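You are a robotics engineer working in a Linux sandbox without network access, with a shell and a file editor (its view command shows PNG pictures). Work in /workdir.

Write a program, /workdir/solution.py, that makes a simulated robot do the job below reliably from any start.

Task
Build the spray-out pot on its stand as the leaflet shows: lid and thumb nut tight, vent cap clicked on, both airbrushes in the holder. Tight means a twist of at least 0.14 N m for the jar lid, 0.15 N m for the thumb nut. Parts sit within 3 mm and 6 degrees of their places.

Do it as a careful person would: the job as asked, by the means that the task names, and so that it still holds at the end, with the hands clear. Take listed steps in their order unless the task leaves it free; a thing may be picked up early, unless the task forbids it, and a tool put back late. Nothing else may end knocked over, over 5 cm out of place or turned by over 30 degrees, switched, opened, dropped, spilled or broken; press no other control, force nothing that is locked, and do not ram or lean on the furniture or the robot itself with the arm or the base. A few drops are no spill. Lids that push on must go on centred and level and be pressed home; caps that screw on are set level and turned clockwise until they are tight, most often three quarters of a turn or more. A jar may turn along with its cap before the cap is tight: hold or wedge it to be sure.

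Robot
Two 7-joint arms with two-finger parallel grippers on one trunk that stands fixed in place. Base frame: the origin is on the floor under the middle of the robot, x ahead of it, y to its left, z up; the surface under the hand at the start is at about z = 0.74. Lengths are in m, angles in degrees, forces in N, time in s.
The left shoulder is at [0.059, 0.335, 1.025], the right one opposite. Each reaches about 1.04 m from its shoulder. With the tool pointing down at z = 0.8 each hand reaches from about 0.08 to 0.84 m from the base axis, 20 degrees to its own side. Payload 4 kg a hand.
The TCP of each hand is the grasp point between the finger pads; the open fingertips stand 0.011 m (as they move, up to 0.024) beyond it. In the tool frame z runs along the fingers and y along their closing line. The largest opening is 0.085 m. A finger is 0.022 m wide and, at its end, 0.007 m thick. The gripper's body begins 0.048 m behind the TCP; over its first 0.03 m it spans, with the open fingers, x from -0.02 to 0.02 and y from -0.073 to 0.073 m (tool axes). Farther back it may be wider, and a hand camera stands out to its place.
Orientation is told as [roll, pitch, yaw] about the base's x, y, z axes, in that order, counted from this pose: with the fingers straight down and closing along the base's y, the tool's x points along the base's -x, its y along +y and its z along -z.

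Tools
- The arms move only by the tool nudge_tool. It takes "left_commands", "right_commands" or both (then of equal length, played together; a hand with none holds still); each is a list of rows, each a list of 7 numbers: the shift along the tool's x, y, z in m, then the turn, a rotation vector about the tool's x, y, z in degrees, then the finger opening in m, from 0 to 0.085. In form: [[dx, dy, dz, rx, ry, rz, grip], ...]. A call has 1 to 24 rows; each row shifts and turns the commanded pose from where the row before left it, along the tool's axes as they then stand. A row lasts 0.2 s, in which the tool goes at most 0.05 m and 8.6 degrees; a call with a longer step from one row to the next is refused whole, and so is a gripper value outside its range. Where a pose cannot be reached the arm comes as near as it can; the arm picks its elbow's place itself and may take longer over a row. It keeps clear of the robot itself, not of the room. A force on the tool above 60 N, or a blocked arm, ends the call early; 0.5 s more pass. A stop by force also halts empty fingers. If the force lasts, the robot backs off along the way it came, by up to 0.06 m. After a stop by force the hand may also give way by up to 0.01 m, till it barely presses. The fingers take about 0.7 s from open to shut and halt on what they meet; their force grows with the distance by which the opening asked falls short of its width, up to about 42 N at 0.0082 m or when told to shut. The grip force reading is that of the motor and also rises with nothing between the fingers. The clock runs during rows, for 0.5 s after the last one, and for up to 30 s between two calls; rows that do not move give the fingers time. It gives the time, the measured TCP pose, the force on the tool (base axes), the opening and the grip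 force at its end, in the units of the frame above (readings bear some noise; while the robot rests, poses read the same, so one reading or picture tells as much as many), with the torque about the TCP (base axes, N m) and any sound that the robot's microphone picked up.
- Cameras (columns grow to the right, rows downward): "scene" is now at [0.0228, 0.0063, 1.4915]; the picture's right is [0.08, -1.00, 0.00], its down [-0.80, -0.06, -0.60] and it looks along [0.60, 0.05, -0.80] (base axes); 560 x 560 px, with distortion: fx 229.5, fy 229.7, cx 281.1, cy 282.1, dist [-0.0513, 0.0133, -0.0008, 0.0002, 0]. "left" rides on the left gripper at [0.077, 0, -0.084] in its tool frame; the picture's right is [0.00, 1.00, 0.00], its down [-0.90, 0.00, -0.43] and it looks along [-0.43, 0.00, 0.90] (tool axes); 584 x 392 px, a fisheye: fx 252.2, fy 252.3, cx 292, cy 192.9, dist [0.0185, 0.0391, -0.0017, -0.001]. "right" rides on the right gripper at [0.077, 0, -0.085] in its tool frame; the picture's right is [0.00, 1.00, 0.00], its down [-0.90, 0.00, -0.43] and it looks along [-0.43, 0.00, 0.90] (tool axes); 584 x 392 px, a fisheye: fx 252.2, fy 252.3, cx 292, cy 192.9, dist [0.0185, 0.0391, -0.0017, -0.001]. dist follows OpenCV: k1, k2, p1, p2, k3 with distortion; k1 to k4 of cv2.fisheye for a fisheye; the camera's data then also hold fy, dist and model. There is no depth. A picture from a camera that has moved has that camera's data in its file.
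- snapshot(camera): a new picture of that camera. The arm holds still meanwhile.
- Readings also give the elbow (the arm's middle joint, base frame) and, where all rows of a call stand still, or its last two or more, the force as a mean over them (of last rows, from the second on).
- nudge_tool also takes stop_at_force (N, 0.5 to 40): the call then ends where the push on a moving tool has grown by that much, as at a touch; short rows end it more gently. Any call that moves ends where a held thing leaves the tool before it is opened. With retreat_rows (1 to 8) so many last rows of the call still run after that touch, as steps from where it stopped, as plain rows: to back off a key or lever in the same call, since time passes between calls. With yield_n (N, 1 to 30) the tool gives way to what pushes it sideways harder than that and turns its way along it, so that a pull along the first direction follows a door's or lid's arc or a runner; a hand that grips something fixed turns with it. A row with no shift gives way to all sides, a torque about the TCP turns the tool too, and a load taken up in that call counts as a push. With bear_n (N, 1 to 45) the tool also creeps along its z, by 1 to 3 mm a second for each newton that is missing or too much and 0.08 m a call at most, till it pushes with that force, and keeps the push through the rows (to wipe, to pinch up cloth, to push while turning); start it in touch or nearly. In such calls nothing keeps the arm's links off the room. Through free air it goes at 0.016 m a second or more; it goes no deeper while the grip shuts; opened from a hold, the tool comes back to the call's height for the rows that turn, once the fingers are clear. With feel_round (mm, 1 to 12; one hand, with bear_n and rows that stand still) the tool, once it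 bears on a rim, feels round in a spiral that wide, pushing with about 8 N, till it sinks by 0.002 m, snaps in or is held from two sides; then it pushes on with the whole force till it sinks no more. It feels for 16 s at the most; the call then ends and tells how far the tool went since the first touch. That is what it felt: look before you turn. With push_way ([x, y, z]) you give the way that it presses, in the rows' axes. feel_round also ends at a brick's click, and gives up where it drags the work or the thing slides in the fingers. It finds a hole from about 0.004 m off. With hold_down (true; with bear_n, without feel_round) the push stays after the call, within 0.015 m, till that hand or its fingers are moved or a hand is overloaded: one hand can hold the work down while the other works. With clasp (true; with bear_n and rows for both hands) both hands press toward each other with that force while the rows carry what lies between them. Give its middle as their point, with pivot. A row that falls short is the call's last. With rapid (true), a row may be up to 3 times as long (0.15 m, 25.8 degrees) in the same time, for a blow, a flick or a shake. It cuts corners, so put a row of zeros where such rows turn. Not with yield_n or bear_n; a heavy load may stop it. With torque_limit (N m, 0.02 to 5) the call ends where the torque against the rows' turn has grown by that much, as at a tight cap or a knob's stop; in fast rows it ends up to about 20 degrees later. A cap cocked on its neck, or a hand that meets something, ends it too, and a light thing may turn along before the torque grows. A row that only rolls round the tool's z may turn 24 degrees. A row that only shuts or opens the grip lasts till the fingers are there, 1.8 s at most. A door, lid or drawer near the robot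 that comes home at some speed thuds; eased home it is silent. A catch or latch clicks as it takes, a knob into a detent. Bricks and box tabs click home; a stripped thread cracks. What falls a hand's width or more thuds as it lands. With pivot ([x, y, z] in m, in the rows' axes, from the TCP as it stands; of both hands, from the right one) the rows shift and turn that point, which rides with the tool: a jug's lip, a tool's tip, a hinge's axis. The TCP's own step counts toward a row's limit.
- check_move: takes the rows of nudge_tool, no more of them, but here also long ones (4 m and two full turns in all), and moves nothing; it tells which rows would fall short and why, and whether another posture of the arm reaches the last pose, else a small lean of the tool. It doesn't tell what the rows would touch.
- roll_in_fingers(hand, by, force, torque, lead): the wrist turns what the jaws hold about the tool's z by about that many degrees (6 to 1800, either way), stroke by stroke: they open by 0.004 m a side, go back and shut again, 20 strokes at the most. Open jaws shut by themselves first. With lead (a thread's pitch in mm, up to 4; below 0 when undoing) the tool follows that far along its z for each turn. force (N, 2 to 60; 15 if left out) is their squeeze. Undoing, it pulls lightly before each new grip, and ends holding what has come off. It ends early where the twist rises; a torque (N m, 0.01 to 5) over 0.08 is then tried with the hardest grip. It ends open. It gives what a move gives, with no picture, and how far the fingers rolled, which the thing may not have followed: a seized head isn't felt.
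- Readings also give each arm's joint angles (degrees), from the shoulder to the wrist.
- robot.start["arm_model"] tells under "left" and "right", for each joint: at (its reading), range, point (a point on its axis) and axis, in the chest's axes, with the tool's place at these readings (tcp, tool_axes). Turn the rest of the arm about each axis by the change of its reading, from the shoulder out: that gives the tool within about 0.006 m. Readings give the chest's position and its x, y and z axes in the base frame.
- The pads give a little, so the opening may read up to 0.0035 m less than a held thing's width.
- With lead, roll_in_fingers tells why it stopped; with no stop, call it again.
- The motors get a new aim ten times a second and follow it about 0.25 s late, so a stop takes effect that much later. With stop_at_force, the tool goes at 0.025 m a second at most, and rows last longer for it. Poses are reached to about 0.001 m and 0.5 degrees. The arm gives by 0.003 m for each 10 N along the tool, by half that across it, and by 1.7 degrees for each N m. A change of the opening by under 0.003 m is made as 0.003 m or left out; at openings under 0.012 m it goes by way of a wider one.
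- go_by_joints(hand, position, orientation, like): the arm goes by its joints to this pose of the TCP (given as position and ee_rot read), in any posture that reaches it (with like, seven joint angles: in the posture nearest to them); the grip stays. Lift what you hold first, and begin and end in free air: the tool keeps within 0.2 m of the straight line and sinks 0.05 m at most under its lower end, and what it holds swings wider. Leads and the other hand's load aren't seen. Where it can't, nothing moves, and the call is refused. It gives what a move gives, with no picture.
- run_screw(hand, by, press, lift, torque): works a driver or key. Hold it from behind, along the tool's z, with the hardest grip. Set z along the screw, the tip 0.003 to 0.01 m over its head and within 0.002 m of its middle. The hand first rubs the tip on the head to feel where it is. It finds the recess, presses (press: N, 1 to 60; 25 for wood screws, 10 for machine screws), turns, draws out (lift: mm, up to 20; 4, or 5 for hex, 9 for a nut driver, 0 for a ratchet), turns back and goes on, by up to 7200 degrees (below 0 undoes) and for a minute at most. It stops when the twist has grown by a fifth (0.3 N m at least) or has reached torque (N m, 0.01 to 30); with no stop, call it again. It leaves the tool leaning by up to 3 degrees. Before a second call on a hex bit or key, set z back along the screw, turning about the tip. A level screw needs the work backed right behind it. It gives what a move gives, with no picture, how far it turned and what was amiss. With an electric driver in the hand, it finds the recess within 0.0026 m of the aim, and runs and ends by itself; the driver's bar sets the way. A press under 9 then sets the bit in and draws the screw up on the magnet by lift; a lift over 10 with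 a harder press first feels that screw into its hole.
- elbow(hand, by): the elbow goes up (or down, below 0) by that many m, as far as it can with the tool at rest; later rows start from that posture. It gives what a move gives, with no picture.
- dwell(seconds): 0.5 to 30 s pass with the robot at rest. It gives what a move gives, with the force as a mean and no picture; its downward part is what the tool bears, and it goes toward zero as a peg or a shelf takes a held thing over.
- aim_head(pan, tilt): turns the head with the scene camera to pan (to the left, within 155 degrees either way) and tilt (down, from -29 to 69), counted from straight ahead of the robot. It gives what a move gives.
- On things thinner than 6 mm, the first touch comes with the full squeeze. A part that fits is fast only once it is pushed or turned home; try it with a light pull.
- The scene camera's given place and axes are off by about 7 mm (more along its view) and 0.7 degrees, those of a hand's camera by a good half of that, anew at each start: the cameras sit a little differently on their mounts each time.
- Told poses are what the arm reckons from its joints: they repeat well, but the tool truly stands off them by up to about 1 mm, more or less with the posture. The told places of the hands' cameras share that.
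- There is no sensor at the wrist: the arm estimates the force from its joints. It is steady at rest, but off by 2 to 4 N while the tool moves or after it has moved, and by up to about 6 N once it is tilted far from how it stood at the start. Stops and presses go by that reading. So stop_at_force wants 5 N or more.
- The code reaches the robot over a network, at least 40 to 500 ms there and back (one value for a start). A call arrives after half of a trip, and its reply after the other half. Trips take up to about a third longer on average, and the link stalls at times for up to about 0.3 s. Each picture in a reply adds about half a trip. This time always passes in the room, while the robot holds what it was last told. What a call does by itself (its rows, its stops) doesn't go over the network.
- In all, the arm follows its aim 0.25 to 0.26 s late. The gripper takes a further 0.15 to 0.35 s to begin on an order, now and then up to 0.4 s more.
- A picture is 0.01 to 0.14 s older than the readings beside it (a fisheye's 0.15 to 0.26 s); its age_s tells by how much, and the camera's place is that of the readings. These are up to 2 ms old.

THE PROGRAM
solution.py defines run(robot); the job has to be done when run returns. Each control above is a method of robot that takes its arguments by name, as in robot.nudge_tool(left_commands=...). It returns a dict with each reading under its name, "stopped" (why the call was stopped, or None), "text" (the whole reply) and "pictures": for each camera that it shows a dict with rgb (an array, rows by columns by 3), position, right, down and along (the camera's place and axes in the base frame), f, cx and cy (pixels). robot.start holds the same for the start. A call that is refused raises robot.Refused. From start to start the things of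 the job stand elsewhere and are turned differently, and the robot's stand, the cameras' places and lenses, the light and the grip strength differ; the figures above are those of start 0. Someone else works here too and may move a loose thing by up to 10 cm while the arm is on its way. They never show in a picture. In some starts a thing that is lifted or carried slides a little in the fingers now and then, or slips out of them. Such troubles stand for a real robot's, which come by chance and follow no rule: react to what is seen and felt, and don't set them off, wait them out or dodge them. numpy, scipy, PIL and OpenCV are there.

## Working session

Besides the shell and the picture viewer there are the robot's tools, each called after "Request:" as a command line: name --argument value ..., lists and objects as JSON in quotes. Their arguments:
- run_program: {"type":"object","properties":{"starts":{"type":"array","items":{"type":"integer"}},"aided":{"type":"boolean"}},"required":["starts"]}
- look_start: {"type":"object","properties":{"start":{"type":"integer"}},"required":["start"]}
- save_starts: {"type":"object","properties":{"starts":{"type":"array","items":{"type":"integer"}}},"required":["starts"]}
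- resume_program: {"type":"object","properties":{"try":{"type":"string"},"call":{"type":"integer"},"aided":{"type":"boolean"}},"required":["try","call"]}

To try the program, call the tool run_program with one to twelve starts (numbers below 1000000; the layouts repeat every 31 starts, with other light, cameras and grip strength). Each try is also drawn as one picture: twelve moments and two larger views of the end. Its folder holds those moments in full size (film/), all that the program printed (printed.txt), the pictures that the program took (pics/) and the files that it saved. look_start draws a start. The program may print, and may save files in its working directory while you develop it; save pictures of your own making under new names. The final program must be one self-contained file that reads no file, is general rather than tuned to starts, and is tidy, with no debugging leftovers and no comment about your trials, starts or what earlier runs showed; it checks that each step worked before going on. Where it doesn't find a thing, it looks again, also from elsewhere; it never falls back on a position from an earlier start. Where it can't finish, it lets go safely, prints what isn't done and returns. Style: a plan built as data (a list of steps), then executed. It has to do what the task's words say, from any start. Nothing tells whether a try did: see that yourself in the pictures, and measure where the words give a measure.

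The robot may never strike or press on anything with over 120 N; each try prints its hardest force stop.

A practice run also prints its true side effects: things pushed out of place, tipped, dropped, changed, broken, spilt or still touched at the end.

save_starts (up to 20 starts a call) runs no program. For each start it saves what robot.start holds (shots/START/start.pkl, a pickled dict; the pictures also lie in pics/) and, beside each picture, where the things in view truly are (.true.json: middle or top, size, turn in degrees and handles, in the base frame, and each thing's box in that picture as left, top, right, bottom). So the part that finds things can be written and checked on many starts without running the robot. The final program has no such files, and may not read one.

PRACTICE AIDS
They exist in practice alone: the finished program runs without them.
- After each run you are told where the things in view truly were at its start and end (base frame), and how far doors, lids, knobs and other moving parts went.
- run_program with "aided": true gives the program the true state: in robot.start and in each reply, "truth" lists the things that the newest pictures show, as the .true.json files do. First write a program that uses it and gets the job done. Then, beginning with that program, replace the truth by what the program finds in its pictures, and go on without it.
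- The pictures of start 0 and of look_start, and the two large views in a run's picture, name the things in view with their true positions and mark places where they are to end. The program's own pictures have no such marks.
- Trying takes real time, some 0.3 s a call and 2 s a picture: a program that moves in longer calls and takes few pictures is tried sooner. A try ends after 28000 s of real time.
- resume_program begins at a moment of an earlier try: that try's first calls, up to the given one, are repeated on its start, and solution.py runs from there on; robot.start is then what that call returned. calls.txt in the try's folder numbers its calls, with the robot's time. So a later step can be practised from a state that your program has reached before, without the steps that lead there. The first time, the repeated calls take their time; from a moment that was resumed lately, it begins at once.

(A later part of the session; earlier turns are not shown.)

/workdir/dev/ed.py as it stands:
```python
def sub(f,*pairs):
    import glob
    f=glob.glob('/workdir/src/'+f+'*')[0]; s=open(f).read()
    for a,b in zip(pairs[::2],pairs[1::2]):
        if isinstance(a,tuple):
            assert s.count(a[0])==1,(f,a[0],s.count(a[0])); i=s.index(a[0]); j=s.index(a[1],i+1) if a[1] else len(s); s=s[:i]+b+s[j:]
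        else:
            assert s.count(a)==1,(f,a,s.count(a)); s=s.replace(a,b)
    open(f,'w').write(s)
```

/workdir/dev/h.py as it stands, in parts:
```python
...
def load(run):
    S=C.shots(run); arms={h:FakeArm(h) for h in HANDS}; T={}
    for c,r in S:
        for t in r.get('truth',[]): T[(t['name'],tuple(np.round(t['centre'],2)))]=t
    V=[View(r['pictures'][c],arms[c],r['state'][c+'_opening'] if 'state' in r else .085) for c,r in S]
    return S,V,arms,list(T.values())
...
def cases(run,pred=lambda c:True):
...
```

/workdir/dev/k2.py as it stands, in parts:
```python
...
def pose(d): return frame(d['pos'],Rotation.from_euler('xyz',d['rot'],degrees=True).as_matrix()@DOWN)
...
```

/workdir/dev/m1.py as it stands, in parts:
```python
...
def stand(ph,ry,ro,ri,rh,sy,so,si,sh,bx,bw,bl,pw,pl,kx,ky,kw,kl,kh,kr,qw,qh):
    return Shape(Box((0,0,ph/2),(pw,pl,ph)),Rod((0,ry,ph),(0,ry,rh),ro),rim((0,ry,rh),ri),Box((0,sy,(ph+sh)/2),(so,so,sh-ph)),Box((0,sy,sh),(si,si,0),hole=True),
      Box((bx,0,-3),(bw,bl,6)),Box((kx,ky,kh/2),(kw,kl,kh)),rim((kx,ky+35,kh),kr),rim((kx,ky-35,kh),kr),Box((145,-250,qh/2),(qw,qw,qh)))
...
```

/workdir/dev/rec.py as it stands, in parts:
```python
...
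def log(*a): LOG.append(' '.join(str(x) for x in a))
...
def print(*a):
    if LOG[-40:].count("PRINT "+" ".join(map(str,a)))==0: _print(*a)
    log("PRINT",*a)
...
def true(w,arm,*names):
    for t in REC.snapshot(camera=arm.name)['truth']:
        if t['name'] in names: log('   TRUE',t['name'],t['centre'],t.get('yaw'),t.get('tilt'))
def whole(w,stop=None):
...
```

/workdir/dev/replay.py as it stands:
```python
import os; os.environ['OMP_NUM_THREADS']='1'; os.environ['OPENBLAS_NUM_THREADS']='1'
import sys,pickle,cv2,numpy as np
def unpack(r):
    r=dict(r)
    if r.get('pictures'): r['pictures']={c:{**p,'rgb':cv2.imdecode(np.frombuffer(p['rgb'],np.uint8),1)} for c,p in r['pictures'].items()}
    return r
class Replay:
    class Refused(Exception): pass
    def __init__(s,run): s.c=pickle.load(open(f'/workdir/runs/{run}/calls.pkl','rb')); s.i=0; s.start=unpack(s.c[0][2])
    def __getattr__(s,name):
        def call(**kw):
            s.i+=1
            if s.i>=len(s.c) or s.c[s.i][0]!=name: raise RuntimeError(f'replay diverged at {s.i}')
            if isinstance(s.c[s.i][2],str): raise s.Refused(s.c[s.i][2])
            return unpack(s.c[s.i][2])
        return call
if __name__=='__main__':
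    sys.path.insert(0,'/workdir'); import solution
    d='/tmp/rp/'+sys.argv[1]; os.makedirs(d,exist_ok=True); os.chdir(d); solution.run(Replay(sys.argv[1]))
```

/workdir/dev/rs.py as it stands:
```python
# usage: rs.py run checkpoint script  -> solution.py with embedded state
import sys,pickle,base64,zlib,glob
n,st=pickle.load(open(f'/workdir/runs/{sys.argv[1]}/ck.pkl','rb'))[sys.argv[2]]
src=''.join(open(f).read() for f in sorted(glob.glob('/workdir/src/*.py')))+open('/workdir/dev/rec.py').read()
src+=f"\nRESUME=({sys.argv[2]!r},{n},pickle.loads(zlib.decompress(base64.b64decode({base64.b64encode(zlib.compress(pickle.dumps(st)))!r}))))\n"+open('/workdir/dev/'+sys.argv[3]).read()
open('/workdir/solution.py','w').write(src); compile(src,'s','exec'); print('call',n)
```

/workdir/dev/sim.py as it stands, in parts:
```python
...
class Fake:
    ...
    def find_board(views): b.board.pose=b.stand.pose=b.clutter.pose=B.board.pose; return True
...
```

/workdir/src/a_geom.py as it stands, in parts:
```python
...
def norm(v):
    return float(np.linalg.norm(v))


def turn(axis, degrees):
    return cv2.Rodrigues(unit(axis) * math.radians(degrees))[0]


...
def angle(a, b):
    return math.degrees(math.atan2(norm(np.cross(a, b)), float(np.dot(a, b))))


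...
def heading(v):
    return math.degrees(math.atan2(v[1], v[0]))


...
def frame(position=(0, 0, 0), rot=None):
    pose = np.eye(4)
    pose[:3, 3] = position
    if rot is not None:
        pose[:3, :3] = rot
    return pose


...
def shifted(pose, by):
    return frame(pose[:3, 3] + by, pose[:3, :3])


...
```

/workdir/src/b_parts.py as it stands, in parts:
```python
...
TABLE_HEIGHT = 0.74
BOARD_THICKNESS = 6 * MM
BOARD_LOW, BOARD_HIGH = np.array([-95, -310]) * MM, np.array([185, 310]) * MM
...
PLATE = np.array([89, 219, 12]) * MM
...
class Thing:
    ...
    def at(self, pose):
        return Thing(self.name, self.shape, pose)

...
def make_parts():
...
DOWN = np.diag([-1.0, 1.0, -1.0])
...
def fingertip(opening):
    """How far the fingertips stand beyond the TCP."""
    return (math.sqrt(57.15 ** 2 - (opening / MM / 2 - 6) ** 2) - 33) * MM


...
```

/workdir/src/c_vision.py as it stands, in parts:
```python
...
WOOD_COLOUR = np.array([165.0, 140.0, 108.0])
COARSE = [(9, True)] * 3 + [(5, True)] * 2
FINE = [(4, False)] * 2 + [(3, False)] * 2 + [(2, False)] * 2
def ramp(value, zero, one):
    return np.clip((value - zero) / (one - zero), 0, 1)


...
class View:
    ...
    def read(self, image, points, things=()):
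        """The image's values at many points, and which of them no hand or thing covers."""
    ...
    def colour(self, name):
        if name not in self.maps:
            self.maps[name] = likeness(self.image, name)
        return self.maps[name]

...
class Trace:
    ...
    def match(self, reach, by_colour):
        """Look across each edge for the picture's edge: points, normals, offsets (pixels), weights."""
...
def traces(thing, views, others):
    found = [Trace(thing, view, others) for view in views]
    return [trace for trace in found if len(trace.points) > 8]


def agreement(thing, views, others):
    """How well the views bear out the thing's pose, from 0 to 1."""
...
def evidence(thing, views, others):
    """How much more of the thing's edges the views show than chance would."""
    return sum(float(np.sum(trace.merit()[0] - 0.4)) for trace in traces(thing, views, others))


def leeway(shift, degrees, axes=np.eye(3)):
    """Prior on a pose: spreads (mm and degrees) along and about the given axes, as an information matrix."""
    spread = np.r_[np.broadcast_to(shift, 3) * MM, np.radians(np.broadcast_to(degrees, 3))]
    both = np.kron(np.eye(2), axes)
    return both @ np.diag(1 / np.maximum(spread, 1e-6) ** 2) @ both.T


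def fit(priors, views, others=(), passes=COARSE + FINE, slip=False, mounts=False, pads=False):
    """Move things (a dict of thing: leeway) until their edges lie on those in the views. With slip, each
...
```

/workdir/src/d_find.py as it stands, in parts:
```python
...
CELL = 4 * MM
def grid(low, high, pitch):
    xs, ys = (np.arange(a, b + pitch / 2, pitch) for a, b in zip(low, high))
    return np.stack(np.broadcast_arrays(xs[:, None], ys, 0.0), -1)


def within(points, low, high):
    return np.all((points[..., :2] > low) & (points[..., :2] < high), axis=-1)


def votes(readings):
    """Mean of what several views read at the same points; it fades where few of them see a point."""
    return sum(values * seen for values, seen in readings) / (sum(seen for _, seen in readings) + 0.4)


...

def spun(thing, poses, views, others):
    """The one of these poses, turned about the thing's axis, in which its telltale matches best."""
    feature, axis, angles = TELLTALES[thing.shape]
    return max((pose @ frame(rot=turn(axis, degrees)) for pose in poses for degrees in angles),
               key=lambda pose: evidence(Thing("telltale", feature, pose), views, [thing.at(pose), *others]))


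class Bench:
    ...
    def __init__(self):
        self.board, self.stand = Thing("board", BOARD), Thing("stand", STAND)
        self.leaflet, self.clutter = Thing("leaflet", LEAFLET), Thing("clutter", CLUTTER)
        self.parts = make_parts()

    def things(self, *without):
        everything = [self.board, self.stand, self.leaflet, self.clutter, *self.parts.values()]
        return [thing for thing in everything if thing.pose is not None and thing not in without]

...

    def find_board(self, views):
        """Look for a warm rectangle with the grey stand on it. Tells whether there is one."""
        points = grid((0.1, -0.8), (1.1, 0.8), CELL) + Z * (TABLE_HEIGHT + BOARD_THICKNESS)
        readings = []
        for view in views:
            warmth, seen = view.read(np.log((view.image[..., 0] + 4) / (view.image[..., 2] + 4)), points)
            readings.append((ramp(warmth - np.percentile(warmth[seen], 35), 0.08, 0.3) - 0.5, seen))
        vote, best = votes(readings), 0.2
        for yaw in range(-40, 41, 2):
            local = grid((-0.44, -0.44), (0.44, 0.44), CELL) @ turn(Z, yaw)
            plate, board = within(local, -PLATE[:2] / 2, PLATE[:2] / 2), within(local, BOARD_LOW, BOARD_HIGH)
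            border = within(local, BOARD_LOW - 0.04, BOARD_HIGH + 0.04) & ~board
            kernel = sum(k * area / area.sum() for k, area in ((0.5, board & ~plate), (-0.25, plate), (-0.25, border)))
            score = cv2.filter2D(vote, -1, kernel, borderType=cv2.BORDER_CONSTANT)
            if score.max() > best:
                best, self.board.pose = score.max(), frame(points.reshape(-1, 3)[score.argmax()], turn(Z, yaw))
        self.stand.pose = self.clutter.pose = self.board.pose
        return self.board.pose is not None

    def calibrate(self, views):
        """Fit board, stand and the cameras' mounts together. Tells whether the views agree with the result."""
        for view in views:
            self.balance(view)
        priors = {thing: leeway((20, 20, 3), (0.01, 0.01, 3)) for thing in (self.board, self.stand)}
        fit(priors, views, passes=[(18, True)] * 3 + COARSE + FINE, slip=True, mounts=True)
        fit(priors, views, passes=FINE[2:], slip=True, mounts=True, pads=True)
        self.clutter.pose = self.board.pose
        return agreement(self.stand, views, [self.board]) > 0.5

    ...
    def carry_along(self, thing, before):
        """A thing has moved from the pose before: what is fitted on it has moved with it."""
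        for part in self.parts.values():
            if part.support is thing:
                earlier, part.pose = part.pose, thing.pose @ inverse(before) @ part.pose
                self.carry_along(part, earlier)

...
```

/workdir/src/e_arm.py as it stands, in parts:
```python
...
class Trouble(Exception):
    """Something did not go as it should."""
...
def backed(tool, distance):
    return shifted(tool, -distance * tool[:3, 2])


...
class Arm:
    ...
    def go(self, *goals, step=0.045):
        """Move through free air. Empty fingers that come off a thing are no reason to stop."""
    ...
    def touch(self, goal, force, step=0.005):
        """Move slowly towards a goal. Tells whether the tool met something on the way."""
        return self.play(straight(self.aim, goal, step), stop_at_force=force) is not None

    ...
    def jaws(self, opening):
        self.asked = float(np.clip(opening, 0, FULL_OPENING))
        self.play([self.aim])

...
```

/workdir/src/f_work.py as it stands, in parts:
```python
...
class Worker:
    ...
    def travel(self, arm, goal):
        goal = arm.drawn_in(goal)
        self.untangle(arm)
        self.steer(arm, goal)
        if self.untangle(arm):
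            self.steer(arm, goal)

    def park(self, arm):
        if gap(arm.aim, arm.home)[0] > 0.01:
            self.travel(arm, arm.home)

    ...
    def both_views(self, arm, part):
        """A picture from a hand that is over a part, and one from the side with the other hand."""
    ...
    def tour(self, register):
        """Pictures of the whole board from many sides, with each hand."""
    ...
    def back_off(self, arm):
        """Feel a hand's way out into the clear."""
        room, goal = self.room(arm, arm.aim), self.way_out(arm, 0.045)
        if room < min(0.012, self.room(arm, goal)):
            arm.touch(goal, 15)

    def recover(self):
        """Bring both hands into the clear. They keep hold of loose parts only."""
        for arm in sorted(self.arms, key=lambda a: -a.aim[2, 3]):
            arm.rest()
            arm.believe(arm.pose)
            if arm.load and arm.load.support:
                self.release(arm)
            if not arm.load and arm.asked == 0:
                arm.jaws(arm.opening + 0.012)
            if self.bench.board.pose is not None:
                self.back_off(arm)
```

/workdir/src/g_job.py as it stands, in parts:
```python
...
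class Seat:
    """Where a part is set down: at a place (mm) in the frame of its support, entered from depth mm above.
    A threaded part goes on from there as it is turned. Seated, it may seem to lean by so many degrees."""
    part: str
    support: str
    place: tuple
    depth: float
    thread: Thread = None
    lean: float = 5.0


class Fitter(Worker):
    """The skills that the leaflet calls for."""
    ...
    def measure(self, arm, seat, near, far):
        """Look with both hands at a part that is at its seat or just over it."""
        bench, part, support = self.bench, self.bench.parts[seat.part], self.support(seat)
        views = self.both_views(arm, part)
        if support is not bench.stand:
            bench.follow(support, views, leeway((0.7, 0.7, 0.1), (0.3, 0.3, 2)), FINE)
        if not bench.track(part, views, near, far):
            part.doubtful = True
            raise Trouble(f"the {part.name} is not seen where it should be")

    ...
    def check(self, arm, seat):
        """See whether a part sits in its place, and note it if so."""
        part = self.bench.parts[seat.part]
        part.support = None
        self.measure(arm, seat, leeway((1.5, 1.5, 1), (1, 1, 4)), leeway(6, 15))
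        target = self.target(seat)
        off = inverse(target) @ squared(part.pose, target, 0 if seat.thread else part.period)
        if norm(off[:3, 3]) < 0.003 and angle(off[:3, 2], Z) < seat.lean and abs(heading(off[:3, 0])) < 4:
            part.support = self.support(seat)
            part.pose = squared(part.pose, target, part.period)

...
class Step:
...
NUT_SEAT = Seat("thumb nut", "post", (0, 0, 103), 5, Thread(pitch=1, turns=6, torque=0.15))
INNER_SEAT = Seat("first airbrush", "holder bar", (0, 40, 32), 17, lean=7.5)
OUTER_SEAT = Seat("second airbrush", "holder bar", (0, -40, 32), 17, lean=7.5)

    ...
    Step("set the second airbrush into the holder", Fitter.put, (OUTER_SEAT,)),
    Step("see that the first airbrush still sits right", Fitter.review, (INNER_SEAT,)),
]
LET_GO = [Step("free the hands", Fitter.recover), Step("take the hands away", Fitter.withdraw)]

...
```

View /workdir/runs/029_start27/film.png

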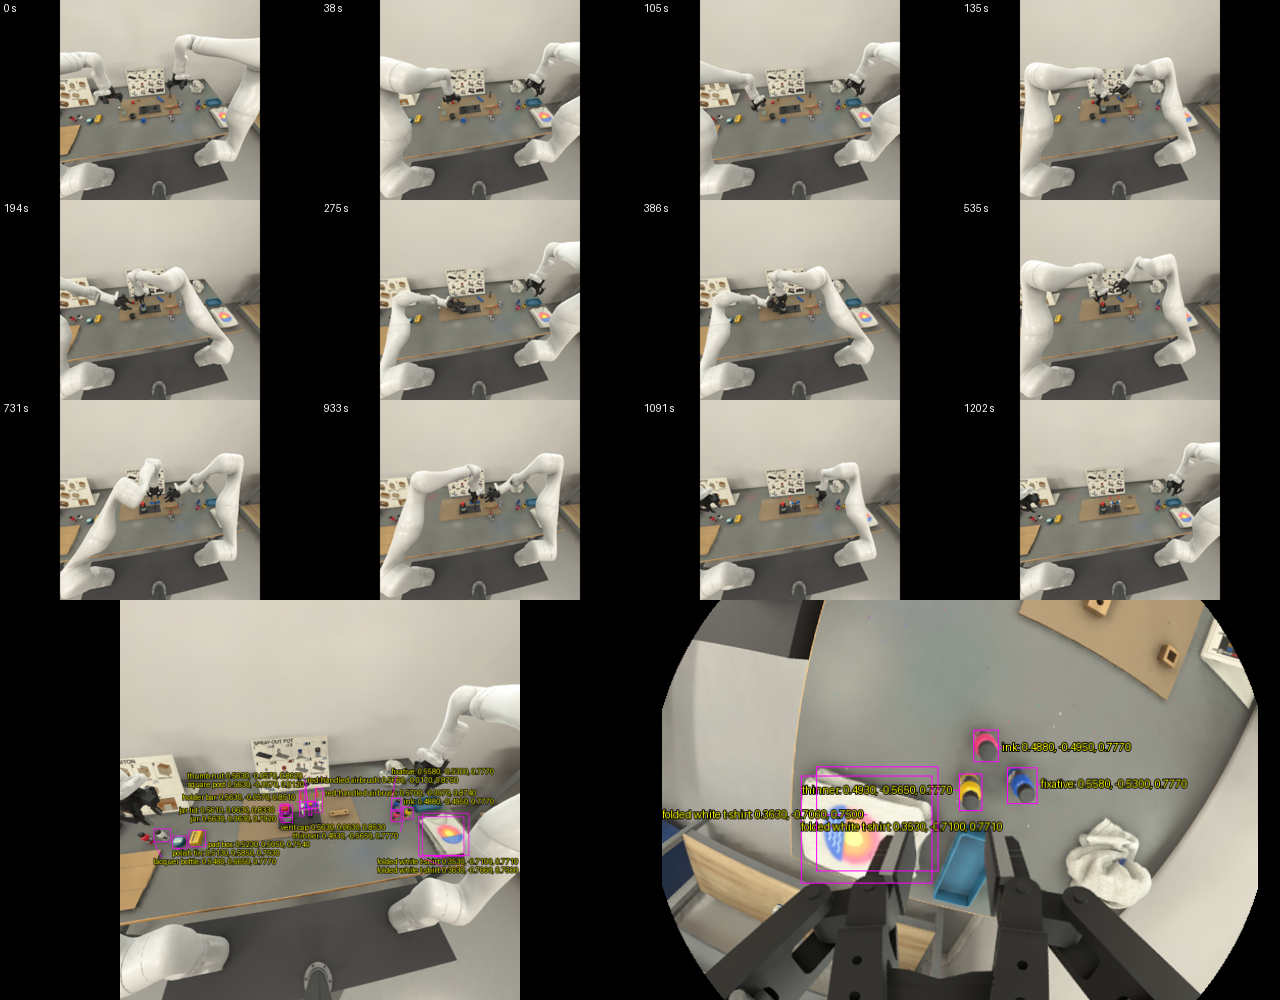

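```bash
cd /workdir && cat > dev/t24.py <<'EOF'
import sys,pickle,numpy as np
for run in sys.argv[1:]:
    calls=pickle.load(open(f'{run}/calls.pkl','rb')); got={}; br=[]
    for name,kw,r in calls[::-1]:
        if name=='snapshot':
            T=r.get('truth',[])
            if not br: br=sorted([t for t in T if 'airbrush' in t['name']],key=lambda t:-t['centre'][1])
            for t in T: got.setdefault(t['name'],t)
    s=np.array(got['pot stand']['centre']); s[2]=0.746
    f=lambda t:f"{','.join(f'{v:.1f}' for v in (t['centre']-s)*1000)} {(t['yaw']+45)%90-45:+.0f}/{t['tilt']}"
    print(run[5:],' | '.join(f(t) for t in [got['holder bar'],*br]),'| lid',got['jar lid']['yaw']+90,'| tilts',[got[n]['tilt'] for n in('jar','splash guard','jar lid','vent filter','vent cap','thumb nut')])
EOF
python3 dev/t24.py runs/029_* runs/027_start1[02457] runs/032*; ls pics | head -50
```

```text
029_start11 0.0,-59.0,105.0 +2/0 | 3.0,-19.0,129.0 +3/4 | 7.0,-99.0,128.0 +0/2 | lid 1.0 | tilts [0, 0, 0, 0, 0, 0]
029_start18 0.0,-58.0,105.0 -1/0 | 5.0,-18.0,129.0 +0/4 | 5.0,-98.0,128.0 -1/1 | lid 2.0 | tilts [0, 0, 0, 0, 0, 0]
029_start19 -1.0,-58.0,105.0 -1/1 | 3.0,-18.0,129.0 +0/5 | 3.0,-98.0,129.0 -2/3 | lid 0.0 | tilts [0, 0, 0, 0, 0, 1]
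029_start21 -1.0,-59.0,105.0 -1/0 | 5.0,-18.0,128.0 +1/2 | 4.0,-99.0,128.0 -1/2 | lid 1.0 | tilts [0, 0, 0, 0, 0, 0]
029_start23 0.0,-58.0,105.0 -3/0 | 6.0,-18.0,129.0 -1/4 | 3.0,-98.0,128.0 -2/2 | lid 0.0 | tilts [0, 0, 0, 0, 0, 0]
029_start24 -1.0,-58.0,105.0 +0/0 | 5.0,-18.0,128.0 +2/1 | 5.0,-98.0,128.0 -1/2 | lid 0.0 | tilts [0, 0, 0, 0, 0, 0]
029_start25 0.0,-58.0,105.0 -1/0 | 6.0,-17.0,129.0 +1/4 | 5.0,-98.0,128.0 -2/1 | lid 0.0 | tilts [0, 0, 0, 0, 0, 0]
029_start26 0.0,-58.0,105.0 -1/0 | 5.0,-18.0,129.0 -1/4 | 4.0,-97.0,129.0 -1/4 | lid 2.0 | tilts [0, 0, 0, 0, 0, 0]
029_start27 0.0,-58.0,105.0 +2/0 | 3.0,-18.0,129.0 +1/4 | 7.0,-98.0,128.0 -1/2 | lid 0.0 | tilts [0, 0, 0, 0, 0, 0]
029_start28 0.0,-58.0,105.0 -5/0 | -21.0,-146.0,7.0 +32/85 | 5.0,-373.0,1.0 +9/85 | lid 0.0 | tilts [0, 0, 0, 0, 0, 0]
029_start29 -2.0,-59.0,105.0 -1/1 | 3.0,-19.0,129.0 +1/5 | 3.0,-99.0,128.0 -1/2 | lid 1.0 | tilts [0, 0, 0, 0, 0, 1]
029_start30 0.0,-59.0,105.0 -1/0 | 5.0,-19.0,129.0 +2/4 | 6.0,-99.0,128.0 -1/1 | lid 3.0 | tilts [0, 0, 0, 0, 0, 0]
027_start10 -1.0,-58.0,105.0 -1/1 | 4.0,-18.0,129.0 -2/5 | 3.0,-98.0,129.0 -1/4 | lid 1.0 | tilts [0, 0, 0, 0, 0, 1]
027_start12 0.0,-58.0,105.0 -1/0 | 5.0,-18.0,129.0 +0/4 | 4.0,-98.0,129.0 +0/4 | lid 4.0 | tilts [0, 0, 0, 0, 0, 0]
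027_start14 -1.0,-59.0,105.0 -1/1 | 4.0,-19.0,128.0 +1/2 | 3.0,-98.0,129.0 -1/4 | lid 0.0 | tilts [0, 0, 0, 0, 0, 1]
027_start15 -1.0,-58.0,105.0 -1/1 | 3.0,-18.0,129.0 -1/5 | 3.0,-97.0,128.0 -1/3 | lid 1.0 | tilts [0, 0, 0, 0, 0, 1]
027_start17 -1.0,-58.0,105.0 -2/0 | 5.0,-18.0,129.0 -1/4 | 3.0,-98.0,129.0 -1/4 | lid 0.0 | tilts [0, 0, 0, 0, 0, 0]
032_start28 -2.0,-58.0,105.0 -3/1 | 5.0,-18.0,129.0 -1/4 | 2.0,-98.0,128.0 -1/2 | lid 0.0 | tilts [0, 0, 0, 0, 0, 1]
grip.png
leaf.png
leaf2.png
o.png
o2.png
parts1.png
parts2.png
parts3.png
sv0.png
sv7.png
t20.png
v.png
var.png
```

View /workdir/pics/leaf2.png

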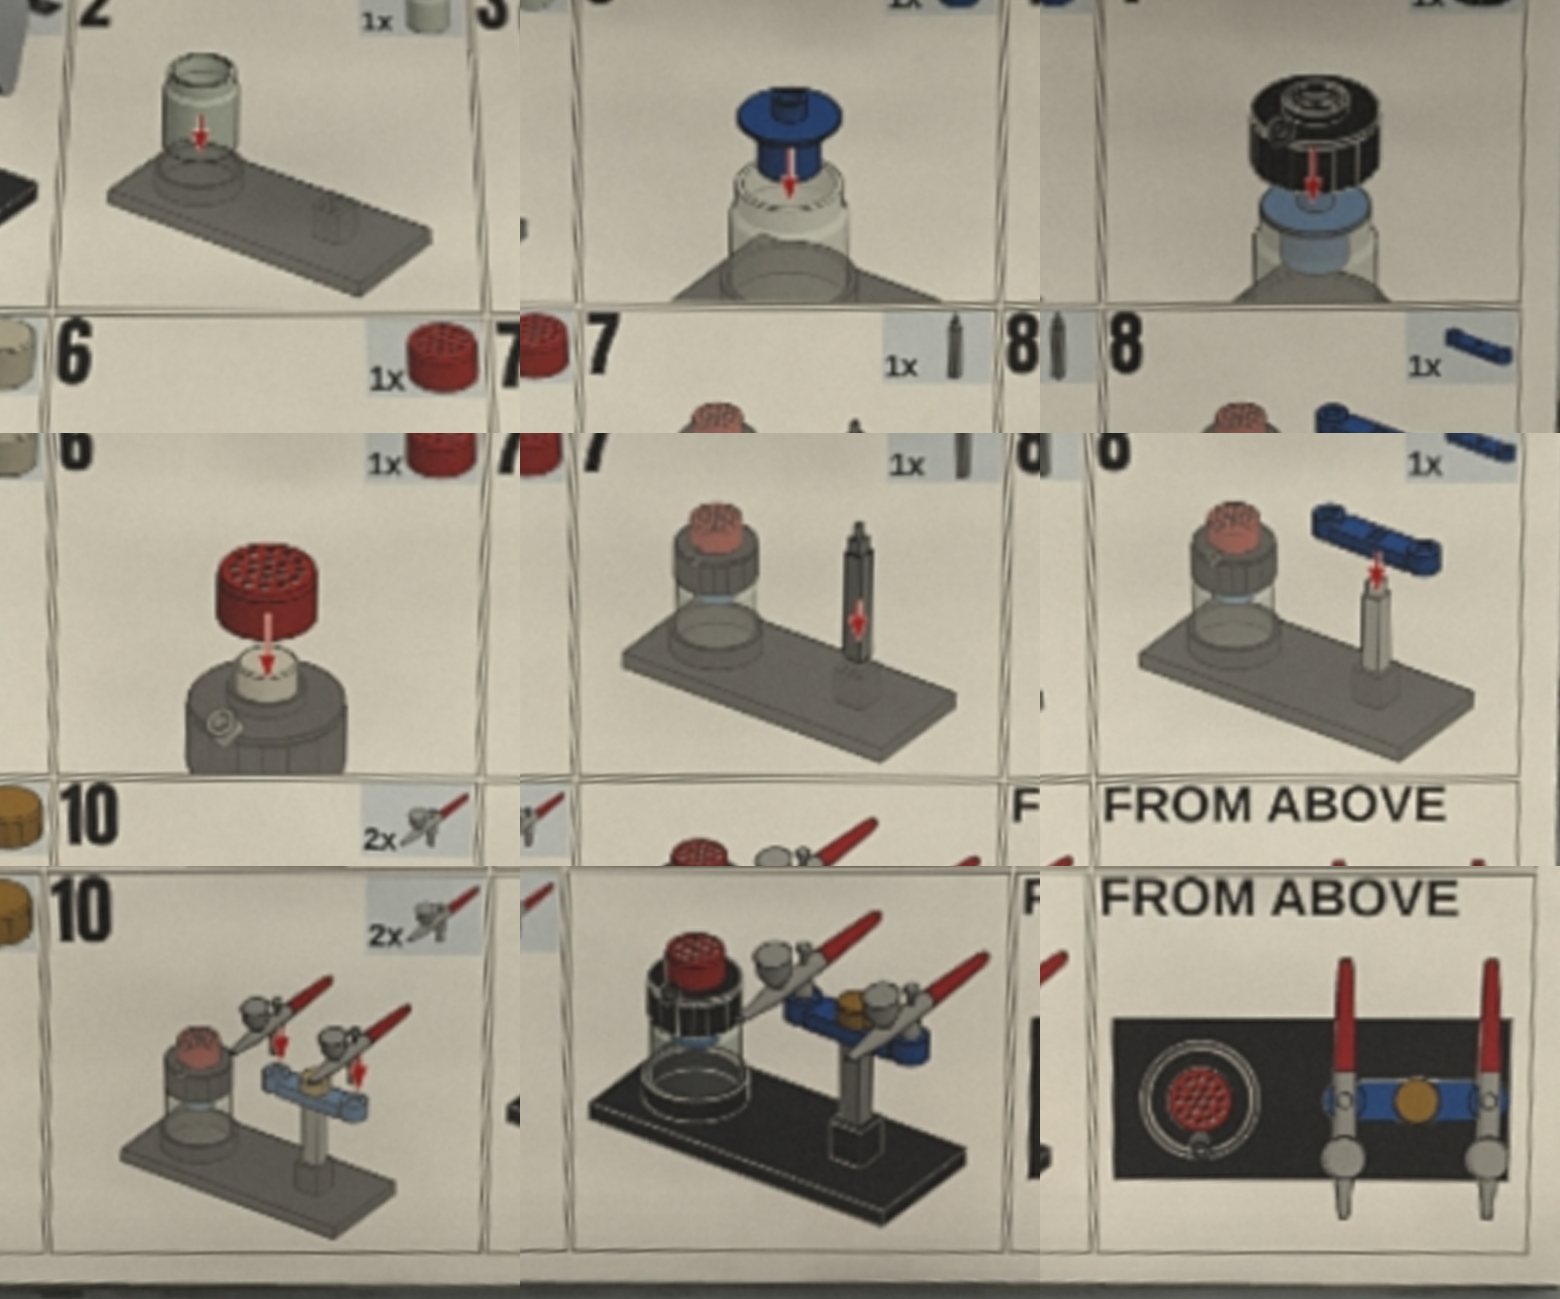

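```bash
cd /workdir && python3 - <<'EOF'
import re,glob,collections,numpy as np
D=collections.defaultdict(list)
for f in glob.glob('runs/02[79]_*/log.txt'):
    for l in open(f):
        m=re.match(r"SHOWS \['check'\] (.*?) (True|False) .* tilt (\S+) yaw (\S+) err \[(.*)\] true tilt (\S+) yaw (\S+)",l)
        if m: D[m[1]].append([float(m[3])-float(m[6]),(float(m[4])-float(m[7])+45)%90-45,*map(float,m[5].split()),float(m[3])])
for k,v in D.items():
    v=np.array(v); print(k,len(v),'mean',v.mean(0).round(1),'sd',v.std(0).round(1),'max',np.abs(v).max(0).round(1))
EOF
grep -c "CHECK.*False" runs/02[79]_*/log.txt | grep -v ":0"; grep -h "CHECK.*False" runs/02[79]_*/log.txt
```

```text
jar 20 mean [ 0.4  5.5  0.3 -0.1 -0.1  0.4] sd [ 0.2 26.1  0.5  0.6  0.3  0.2] max [ 0.8 43.6  1.1  1.3  1.   0.8]
splash guard 21 mean [ 0.3 -9.5 -0.  -0.   0.3  1. ] sd [ 0.5 19.1  0.4  0.6  0.5  1.5] max [ 1.2 37.9  1.   1.3  1.1  6.8]
lid 20 mean [ 0.4  0.2 -0.  -0.1 -0.1  0.4] sd [0.2 0.3 0.3 0.6 0.3 0.2] max [0.8 0.9 0.7 1.1 0.8 0.8]
filter 20 mean [ 0.7  0.1  0.2 -0.1 -0.2  0.7] sd [ 0.2 22.3  0.4  0.5  0.3  0.2] max [ 1.1 43.2  0.8  1.   0.5  1.1]
vent cap 40 mean [ 1.3  3.1  0.2 -0.1  0.   1.3] sd [ 0.4 24.8  0.3  0.5  0.4  0.4] max [ 2.3 41.4  0.7  1.1  0.7  2.3]
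post 20 mean [ 0.4  0.5 -0.2 -0.2 -0.4  0.4] sd [0.2 1.  0.5 0.6 0.6 0.2] max [0.8 2.6 1.2 1.8 1.5 0.8]
holder bar 19 mean [ 0.4 -0.  -0.1 -0.1 -0.1  0.4] sd [0.3 0.3 0.3 0.4 0.6 0.3] max [1.5 0.5 0.8 0.8 1.8 1.5]
thumb nut 19 mean [ 0.5 -5.3 -0.  -0.3 -0.4  0.5] sd [ 0.2 26.2  0.5  0.5  0.4  0.2] max [ 1.  41.1  1.   1.2  1.   1. ]
first airbrush 40 mean [ 0.2 -0.1 -0.  -0.1 -0.5  3.4] sd [0.5 0.4 0.5 0.4 0.5 1.5] max [1.5 0.9 1.8 0.9 1.7 5.5]
second airbrush 33 mean [-0.1 -0.2 -0.1  0.1 -0.2  2.9] sd [0.4 0.5 0.4 0.5 0.7 1.1] max [1.5 1.6 1.1 1.2 2.  4.4]
runs/027_start10/log.txt:2
runs/027_start11/log.txt:1
runs/027_start12/log.txt:2
runs/027_start15/log.txt:1
runs/027_start17/log.txt:2
runs/027_start22/log.txt:1
runs/027_start4/log.txt:1
runs/029_start11/log.txt:1
runs/029_start18/log.txt:1
runs/029_start19/log.txt:1
runs/029_start21/log.txt:1
runs/029_start23/log.txt:2
runs/029_start24/log.txt:1
runs/029_start25/log.txt:1
runs/029_start26/log.txt:1
runs/029_start27/log.txt:2
runs/029_start30/log.txt:1
CHECK second airbrush False [1.3 0.4 2.4]
CHECK second airbrush False [-2.2  1.6  2.9]
CHECK splash guard False [-1.2 -4.9  2.9]
CHECK first airbrush False [ 0.7 -0.9 -0.8]
CHECK second airbrush False [ 2.1 -1.8 -0.8]
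CHECK second airbrush False [ 1.3 -0.2 -0. ]
CHECK first airbrush False [-0.2 -0.4  0.6]
CHECK second airbrush False [ 1.7 -1.5 -0.2]
CHECK second airbrush False [ 1.  -0.4 -0.4]
CHECK second airbrush False [ 2.  -1.1  0.2]
CHECK second airbrush False [ 0.6 -0.8  0.8]
CHECK second airbrush False [ 1.4  0.6 -0.1]
CHECK first airbrush False [-0.2 -0.6  0. ]
CHECK second airbrush False [ 1.6  0.2 -0.2]
CHECK first airbrush False [ 1.2  0.9 -0.4]
CHECK second airbrush False [ 1.1 -0.9 -0.3]
CHECK second airbrush False [-2.2 -0.4  0.8]
CHECK second airbrush False [ 1.5 -1.1  0. ]
CHECK second airbrush False [-0.4 -1.5 -0.3]
CHECK first airbrush False [-1.  -0.9 -0.2]
CHECK second airbrush False [ 1.1 -1.4 -0. ]
CHECK second airbrush False [0.6 0.3 0.2]
```

```bash
cd /workdir && grep -H "no longer" runs/0[0-9][0-9]_*/printed.txt | sed 's/\/printed.txt.*: the/ /; s/is no longer.*//; s/runs.//' | sort -t_ -k2 | tr '\n' ';'; echo; cd dev; cat > t25.py <<'EOF'
from h import *
import collections
D=collections.defaultdict(list); rng=np.random.default_rng(0)
for run in sys.argv[1:]:
    for c,b,p,V in cases(run,lambda c:c['kind']=='shows'):
        if rng.random()<0.5: continue
        a=agreement(b.stand,V,b.things(b.stand)); n=sum(len(t.points) for t in traces(b.stand,V,b.things(b.stand)))
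        wrong=b.stand.at(b.stand.pose@frame(turn(Z,rng.uniform(0,360))@X*rng.uniform(.02,.1),turn(Z,rng.normal(0,5))))
        fit({wrong:leeway((0.5, 0.5, 0.05), (0.01, 0.01, 0.3))},V,b.things(b.stand),[(6,False)]+FINE)
        D[len(V)].append((a,agreement(wrong,V,b.things(b.stand)),n))
for k,v in D.items(): print(k,len(v),'\n',np.percentile(v,[0,2,10,50,90,98,100],axis=0).T.round(2))
EOF
timeout 500 python3 t25.py 029_start{11,18,19,21,23,25,26,27,29,30}
```

```text
025_start0  holder bar ;025_start12  filter ;027_start14  holder bar ;027_start17  splash guard ;029_start25  filter ;029_start27  holder bar ;029_start28  splash guard ;029_start29  holder bar ;029_start30  lid ;023_start6  filter ;017_start7  filter ;017_start7/printed.txt:    raise Trouble(f"the {part.name} ;025_start9  filter ;
1 71 
 [[  0.     0.     0.     0.57   0.69   0.76   0.78]
 [  0.     0.     0.     0.     0.06   0.11   0.18]
 [  0.     0.     0.   214.   375.   428.4  464.  ]]
2 207 
 [[   0.14    0.52    0.58    0.65    0.7     0.72    0.75]
 [   0.      0.      0.      0.      0.09    0.18    0.3 ]
 [   9.    101.84  369.2   674.    990.   1112.88 1135.  ]]
```

```bash
cd /workdir/dev && python3 - <<'EOF'
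exec(open('/workdir/dev/ed.py').read())
sub('d',('    def find_board(self, views):','    def calibrate('),'''    def find_board(self, views):
        """Look for a warm rectangle with the grey stand on it. Tells whether there is one."""
        def areas(local):
            plate, board = within(local, -PLATE[:2] / 2, PLATE[:2] / 2), within(local, BOARD_LOW, BOARD_HIGH)
            border = within(local, BOARD_LOW - 0.04, BOARD_HIGH + 0.04) & ~board
            return (0.5, board & ~plate), (-0.25, plate), (-0.25, border)

        self.board.pose = self.stand.pose = self.clutter.pose = match_warmth(views, areas)
        return self.board.pose is not None

    def find_stand(self, views):
        """Look for the stand by itself, once it has been moved on the board."""
        def areas(local):
            plate, around = (within(local, -PLATE[:2] / 2 - more, PLATE[:2] / 2 + more) for more in (0, 0.03))
            return (-0.5, plate), (0.5, around & ~plate)

        before, others = self.stand.pose, self.things(self.stand)
        copy = self.stand.at(match_warmth(views, areas))
        if copy.pose is not None:
            fit({copy: leeway((20, 20, 0.3), (0.01, 0.01, 5))}, views, others, WIDE + COARSE + FINE)
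            if agreement(copy, views, others) > 0.45:
                self.stand.pose = copy.pose
                self.carry_along(self.stand, before)

''','''def spun(thing''','''def match_warmth(views, areas):
    """The pose on the board's level, if any, at which some weighted areas best match the wood's warm colour."""
    points = grid((0.1, -0.8), (1.1, 0.8), CELL) + Z * (TABLE_HEIGHT + BOARD_THICKNESS)
    readings = []
    for view in views:
        warmth, seen = view.read(np.log((view.image[..., 0] + 4) / (view.image[..., 2] + 4)), points)
        readings.append((ramp(warmth - np.percentile(warmth[seen], 35), 0.08, 0.3) - 0.5, seen))
    vote, best, pose = votes(readings), 0.2, None
    for yaw in range(-40, 41, 2):
        local = grid((-0.44, -0.44), (0.44, 0.44), CELL) @ turn(Z, yaw)
        kernel = sum(weight * area / area.sum() for weight, area in areas(local))
        score = cv2.filter2D(vote, -1, kernel, borderType=cv2.BORDER_CONSTANT)
        if score.max() > best:
            best, pose = score.max(), frame(points.reshape(-1, 3)[score.argmax()], turn(Z, yaw))
    return pose


def spun(thing''','passes=[(18, True)] * 3 + COARSE + FINE','passes=WIDE + COARSE + FINE')
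sub('c','COARSE = [','WIDE = [(18, True)] * 3\nCOARSE = [')
sub('g','''        views = self.both_views(arm, part)
''','''        views = self.both_views(arm, part)
        if evidence(bench.stand, views, bench.things(bench.stand)) < -30:
            bench.stand_moved = True
            raise Trouble("the stand is no longer where it was")
''',"Seated, it may seem to lean by so many degrees.\"\"\"","Seated, it may lean and be turned by so many degrees.\"\"\"",
"    lean: float = 5.0\n","    lean: float = 5.0\n    askew: float = 4.0\n",
'''        if norm(off[:3, 3]) < 0.003 and angle(off[:3, 2], Z) < seat.lean and abs(heading(off[:3, 0])) < 4:''',
'''        if norm(off[:3, 3]) < 0.003 and angle(off[:3, 2], Z) < seat.lean and abs(heading(off[:3, 0])) < seat.askew:''',
'(0, 40, 32), 17, lean=7.5)','(0, 40, 32), 17, lean=7, askew=2.8)','(0, -40, 32), 17, lean=7.5)','(0, -40, 32), 17, lean=7, askew=2.8)',
'''Fitter.review, (INNER_SEAT,)),
''','''Fitter.review, (INNER_SEAT,)),
    Step("see that the second airbrush still sits right", Fitter.review, (OUTER_SEAT,)),
''')
sub('d','        self.parts = make_parts()\n','        self.parts, self.stand_moved = make_parts(), False\n',
'''                self.stand.pose = copy.pose
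                self.carry_along(self.stand, before)
''','''                self.stand.pose = copy.pose
                self.carry_along(self.stand, before)
        self.stand_moved = False
''')
sub('f','''        """Bring both hands into the clear. They keep hold of loose parts only."""''','''        """Bring both hands into the clear, keeping hold of loose parts only, and look for the stand if need be."""''',
'''            if self.bench.board.pose is not None:
                self.back_off(arm)''','''            if self.bench.board.pose is not None:
                self.back_off(arm)
        if self.bench.stand_moved:
            self.bench.find_stand(self.tour(register=False))''')
EOF
sed -i 's/agreement(b.stand,V/evidence(b.stand,V/; s/agreement(wrong/evidence(wrong/' t25.py; timeout 500 python3 t25.py 029_start{11,18,19,21,23,24,25,26,27,29,30} 027_start{10,12,14,15,17}
cat > x14.py <<'EOF'
@experiment
def run(w):
    b=w.bench; arm=w.arms[1]; w.park(w.arms[0]); arm.jaws(0.045)
    pose=b.stand.pose@frame((0,-.058,.022+fingertip(.023)),turn(Z,180)@DOWN)
    w.travel(arm,backed(pose,.05)); arm.touch(pose,9); arm.jaws(0)
    goal=shifted(pose,(-0.02,0.03,0))@frame(rot=turn(Z,8))
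    arm.go(shifted(pose,.002*Z),shifted(goal,.002*Z),goal,step=.002); arm.jaws(.045); arm.go(backed(goal,.12)); true(w,arm,'pot stand','pot board')
    whole(w,3)
EOF
cd /workdir; python3 dev/rs.py 029_start21 1 x14.py
```

```text
1 107 
 [[ -11.74   -0.95    0.     17.16   56.16   99.31  111.62]
 [-202.72 -190.33 -147.9   -52.26    0.      0.      0.  ]
 [   0.      0.      0.    179.    381.8   529.6   545.  ]]
2 322 
 [[ -35.09   -9.42    9.34   48.64  112.83  153.18  172.14]
 [-385.15 -364.2  -330.29 -235.7  -120.77  -46.89    0.  ]
 [   9.    196.3   386.1   669.    992.5  1127.54 1137.  ]]
call 41
```

```bash
cd /workdir; sed -i 's/bench.things(bench.stand)) < -30:/bench.things(bench.stand)) < -80:/' src/g_job.py; python3 dev/rs.py 029_start21 1 x14.py
```

```text
call 41
```

Request:
resume_program --try "029_start21" --call 41 --aided true

```text
start 21: the program ran to its end; ended at 263 s after 126 calls; force stops 0; side effects: none; picture: runs/033_start21/film.png
truly, at the start (base frame, m): jar middle [0.644, 0.348, 0.78], turned 20.0 degrees; splash guard middle [0.54, 0.212, 0.765], turned -112.0 degrees; vent filter middle [0.755, 0.313, 0.751], turned 139.0 degrees; square post middle [0.708, -0.2, 0.8], turned -90.0 degrees; holder bar middle [0.715, 0.052, 0.754], turned 42.0 degrees; red-handled airbrush middle [0.566, -0.125, 0.78], turned -90.0 degrees; red-handled airbrush middle [0.526, -0.272, 0.751], turned 50.0 degrees; jar lid middle [0.502, 0.299, 0.763], turned 40.0 degrees; vent cap middle [0.696, 0.208, 0.756], turned 153.0 degrees; thumb nut middle [0.698, -0.126, 0.753], turned 93.0 degrees; pot stand middle [0.563, 0.05, 0.765], turned -90.0 degrees; pad box middle [0.523, 0.555, 0.754], turned -2.0 degrees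; pot board middle [0.608, 0.05, 0.751], turned -90.0 degrees
truly, at the end (base frame, m): jar middle [0.562, 0.132, 0.792], turned -8.0 degrees; splash guard middle [0.562, 0.132, 0.819], turned -131.0 degrees; vent filter middle [0.755, 0.313, 0.751], turned 138.0 degrees; square post middle [0.708, -0.199, 0.8], turned -90.0 degrees; holder bar middle [0.715, 0.053, 0.754], turned 42.0 degrees; red-handled airbrush middle [0.566, -0.124, 0.78], turned -90.0 degrees; red-handled airbrush middle [0.526, -0.272, 0.751], turned 50.0 degrees; jar lid middle [0.501, 0.3, 0.763], turned 40.0 degrees; vent cap middle [0.696, 0.209, 0.756], turned 153.0 degrees; thumb nut middle [0.698, -0.125, 0.753], turned 93.0 degrees; thinner middle [0.493, -0.515, 0.777], turned -90.0 degrees; ink middle [0.488, -0.445, 0.777], turned -90.0 degrees; fixative middle [0.558, -0.48, 0.777], turned -90.0 degrees; pad box middle [0.523, 0.555, 0.754], turned -2.0 degrees; polish tin middle [0.513, 0.635, 0.753], turned -90.0 degrees; folded white t-shirt middle [0.353, -0.66, 0.771], turned -89.0 degrees
truly, parts that move: brown carton right top flap turns from 90 (shut) to 0 (open) degrees: -0 at the start, -0 to -0 on the way, -0 at the end
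set the jar into the stand's ring: the stand is no longer where it was
set the jar into the stand's ring: the jar has slid in the fingers
done
```

```bash
cd /workdir && grep -E "^(=====|PRINT|CHOOSE|FIND|CHECK|INSERTED|SHOWS|   TRUE|   JUMP|   moved)|stopped" runs/033_start21/log.txt | cut -c1-200 | head -40
```

```text
   TRUE pot stand [0.553, 0.072, 0.765] -98.0 0
   TRUE pot board [0.608, 0.051, 0.751] -90.0 0
===== 1 49 t 77.0
CHOOSE jar left cost -0.4 open 0.077 take-tilt 0 give-tilt 0 tool [ 0.  0. 53.] postures [ 0.591 54.931  0.001 57.966] [ 0.559 51.696  0.    68.836] 0.3s
SHOWS ['pick'] jar True [0.6] [644.  347.4 745.7] tilt 0.1 yaw -135.8 err [-0.  -1.6  0. ] true tilt 0 yaw 20.0
PRINT set the jar into the stand's ring: the stand is no longer where it was
CHOOSE jar left cost 0.1 open 0.000 take-tilt 0 give-tilt 0 tool [ 0.  0. 53.] postures [ 0.528 73.77   0.029 47.136] [ 0.55  50.472  0.    58.935] 0.0s
SHOWS ['insert'] jar True [0.62, 0.27] [562.5 133.8 782.3] tilt 0.4 yaw -158.0 err [ 0.4 -0.3  0.6] true tilt 0 yaw -8.0
   JUMP jar [ 0.3  0.2 -4.4] [ 0.2 -0.3  0.1] 0.3s
PRINT set the jar into the stand's ring: the jar has slid in the fingers
CHOOSE jar left cost 0.0 open 0.000 take-tilt 0 give-tilt 0 tool [ 0.2 -0.  57.3] postures [ 0.567 60.406 -0.098 58.666] [ 0.552 51.475 -0.436 58.497] 0.0s
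SHOWS ['insert'] jar True [0.61, 0.28] [562.4 133.  786.1] tilt 0.3 yaw -158.0 err [ 0.2 -0.2  0.4] true tilt 0 yaw -8.0
   moved jar [-0. -0.  0.] [0. 0. 0.] 0.4s
  #128 t204.4 nudge l n12 {'stop_at_force': 6} [0.561, 0.1318, 0.8147] [0.1, 0.6, 37.0] F [-0.6, 0.6, 2.2] T [0.21, -0.11, -0.04] op 0.0532 19.7 stopped in row 12 (left hand): TOUCH
INSERTED jar proud -1.1
SHOWS ['check'] jar True [0.71, 0.34] [561.4 131.1 758.1] tilt 0.4 yaw -157.9 err [-0.5 -0.6  0.4] true tilt 0 yaw -8.0
   moved jar [ 0.4 -0.5  0.7] [-0.3 -0.1 -0. ] 0.3s
CHECK jar True [-0.4 -1.4 -0.4]
===== 2 135 t 210.9
CHOOSE splash guard left cost 0.7 open 0.038 take-tilt 0 give-tilt 0 tool [ 0.   0.  53.8] postures [ 0.506 44.017  0.354 86.5  ] [ 0.56  56.219  0.    74.153] 0.8s
SHOWS ['pick'] splash guard True [0.82] [539.7 211.9 746.5] tilt 0.4 yaw -48.3 err [-0.2 -1.2  0.6] true tilt 0 yaw -112.0
SHOWS ['insert'] splash guard True [0.72, 0.7] [562.1 131.1 839.9] tilt 0.4 yaw -68.1 err [ 0.1 -1.   1. ] true tilt 0 yaw -131.0
   moved splash guard [0.2 0.  0.4] [ 0.1 -0.2 -0. ] 0.4s
  #155 t244.9 nudge l n18 {'stop_at_force': 6} [0.5614, 0.1317, 0.8538] [-0.2, 0.2, 52.0] F [-0.7, -2.9, 1.3] T [0.46, -0.07, -0.04] op 0.0159 22.0 stopped in row 18 (left hand): TOUCH
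INSERTED splash guard proud 0.4
SHOWS ['check'] splash guard True [0.81, 0.62] [562.  131.4 800.5] tilt 0.5 yaw -68.0 err [ 0.  -0.4  0.6] true tilt 0 yaw -131.0
   moved splash guard [0.4 0.1 0.1] [-0.3  0.3 -0. ] 0.4s
CHECK splash guard True [ 0.4 -0.6  0.3]
===== 99 161 t 250.0
PRINT done
```

```bash
cd /workdir; grep -E "roll_|^TWIST|^PRINT|^=====  *(4|5|11) " runs/027_start17/log.txt | sed -E 's/\[[-0-9., ]*\] \[[-0-9., ]*\] F \[[-0-9., ]*\] T \[[-0-9., ]*\]//' | cut -c1-290 | tail -44; echo; grep -ho "heard: [^|]*" runs/02[3-9]_*/log.txt | sed -E 's/[0-9.]+/N/g' | sort | uniq -c | sort -rn | head
```

```text
PRINT hang the splash guard into the jar: the splash guard is no longer where it was
===== 4 141 t 254.6
  #169 t310.4 roll_ l n0 {'by': 170, 'force': 40, 'torque': 0.18, 'lead': 3}  op 0.071 0.0 fingers rolled: 170.0 | strokes: 2
TWIST lid False proud -0.6
  #176 t330.2 roll_ l n0 {'by': 170, 'force': 40, 'torque': 0.18, 'lead': 3}  op 0.072 0.0 fingers rolled: 170.0 | strokes: 2
TWIST lid False proud -1.8
  #184 t351.3 roll_ l n0 {'by': 170, 'force': 40, 'torque': 0.18, 'lead': 3}  op 0.072 0.1 fingers rolled: 170.0 | strokes: 2
TWIST lid False proud -3.4
  #191 t374.9 roll_ l n0 {'by': 170, 'force': 40, 'torque': 0.18, 'lead': 3}  op 0.0717 0.1 fingers rolled: 11.0 | strokes: 2 | stopped: the twist at the wrist rose to the torque asked for
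TWIST lid True proud -3.7
  #198 t393.7 roll_ l n0 {'by': 30, 'force': 40, 'torque': 0.42}  op 0.0707 0.0 fingers rolled: 2.0 | strokes: 2 | stopped: the twist at the wrist rose to the torque asked for
TWIST lid True proud -3.8
  #205 t412.8 roll_ l n0 {'by': 20, 'force': 40, 'torque': 0.18}  op 0.0717 0.1 fingers rolled: 1.0 | strokes: 2 | stopped: the twist at the wrist rose to the torque asked for
TWIST lid True proud -3.8
===== 5 212 t 421.1
  #222 t441.9 roll_ l n0 {'by': 170.0, 'force': 40, 'torque': 0.42}  op 0.071 0.1 fingers rolled: 170.0 | strokes: 2
TWIST lid False proud -3.8
  #229 t453.5 roll_ l n0 {'by': 11.636400812685828, 'force': 40, 'torque': 0.42}  op 0.071 0.1 fingers rolled: 12.0 | strokes: 1
TWIST lid False proud -3.9
===== 11 393 t 713.8
  #403 t789.9 roll_ r n0 {'by': 900, 'force': 40, 'torque': 0.19, 'lead': 1}  op 0.0378 0.1 fingers rolled: 900.0 | strokes: 6
TWIST thumb nut False proud -3.0
  #410 t864.4 roll_ r n0 {'by': 900, 'force': 40, 'torque': 0.19, 'lead': 1}  op 0.0378 0.0 fingers rolled: 900.0 | strokes: 6
TWIST thumb nut False proud -5.6
  #418 t908.6 roll_ r n0 {'by': 900, 'force': 40, 'torque': 0.19, 'lead': 1}  op 0.0378 0.0 fingers rolled: 357.0 | strokes: 4 | stopped: the twist at the wrist rose to the torque asked for
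TWIST thumb nut True proud -6.2
  #425 t920.2 roll_ r n0 {'by': 30, 'force': 40, 'torque': 0.42}  op 0.0387 0.0 fingers rolled: 30.0 | strokes: 1
TWIST thumb nut False proud -6.4
  #432 t940.8 roll_ r n0 {'by': 20, 'force': 40, 'torque': 0.19}  op 0.0387 0.0 fingers rolled: 20.0 | strokes: 2
TWIST thumb nut False proud -6.5
  #439 t960.6 roll_ r n0 {'by': 20, 'force': 40, 'torque': 0.19}  op 0.039 0.0 fingers rolled: 20.0 | strokes: 2
TWIST thumb nut False proud -6.4
  #446 t972.6 roll_ r n0 {'by': 20, 'force': 40, 'torque': 0.19}  op 0.039 0.0 fingers rolled: 20.0 | strokes: 1
TWIST thumb nut False proud -6.4
PRINT screw the thumb nut tight: the thumb nut does not come tight
  #465 t1008.9 roll_ r n0 {'by': 900, 'force': 40, 'torque': 0.19, 'lead': 1}  op 0.0378 0.1 fingers rolled: 2.0 | strokes: 2 | stopped: the twist at the wrist rose to the torque asked for
TWIST thumb nut True proud -6.1
  #472 t1021.1 roll_ r n0 {'by': 30, 'force': 40, 'torque': 0.42}  op 0.0371 0.1 fingers rolled: 30.0 | strokes: 1
TWIST thumb nut False proud -6.3
  #479 t1040.3 roll_ r n0 {'by': 20, 'force': 40, 'torque': 0.19}  op 0.0387 0.1 fingers rolled: 2.0 | strokes: 2 | stopped: the twist at the wrist rose to the torque asked for
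TWIST thumb nut True proud -6.2
PRINT done

     37 heard: snap
      4 heard: thud 
      1 heard: thud, thud 
```

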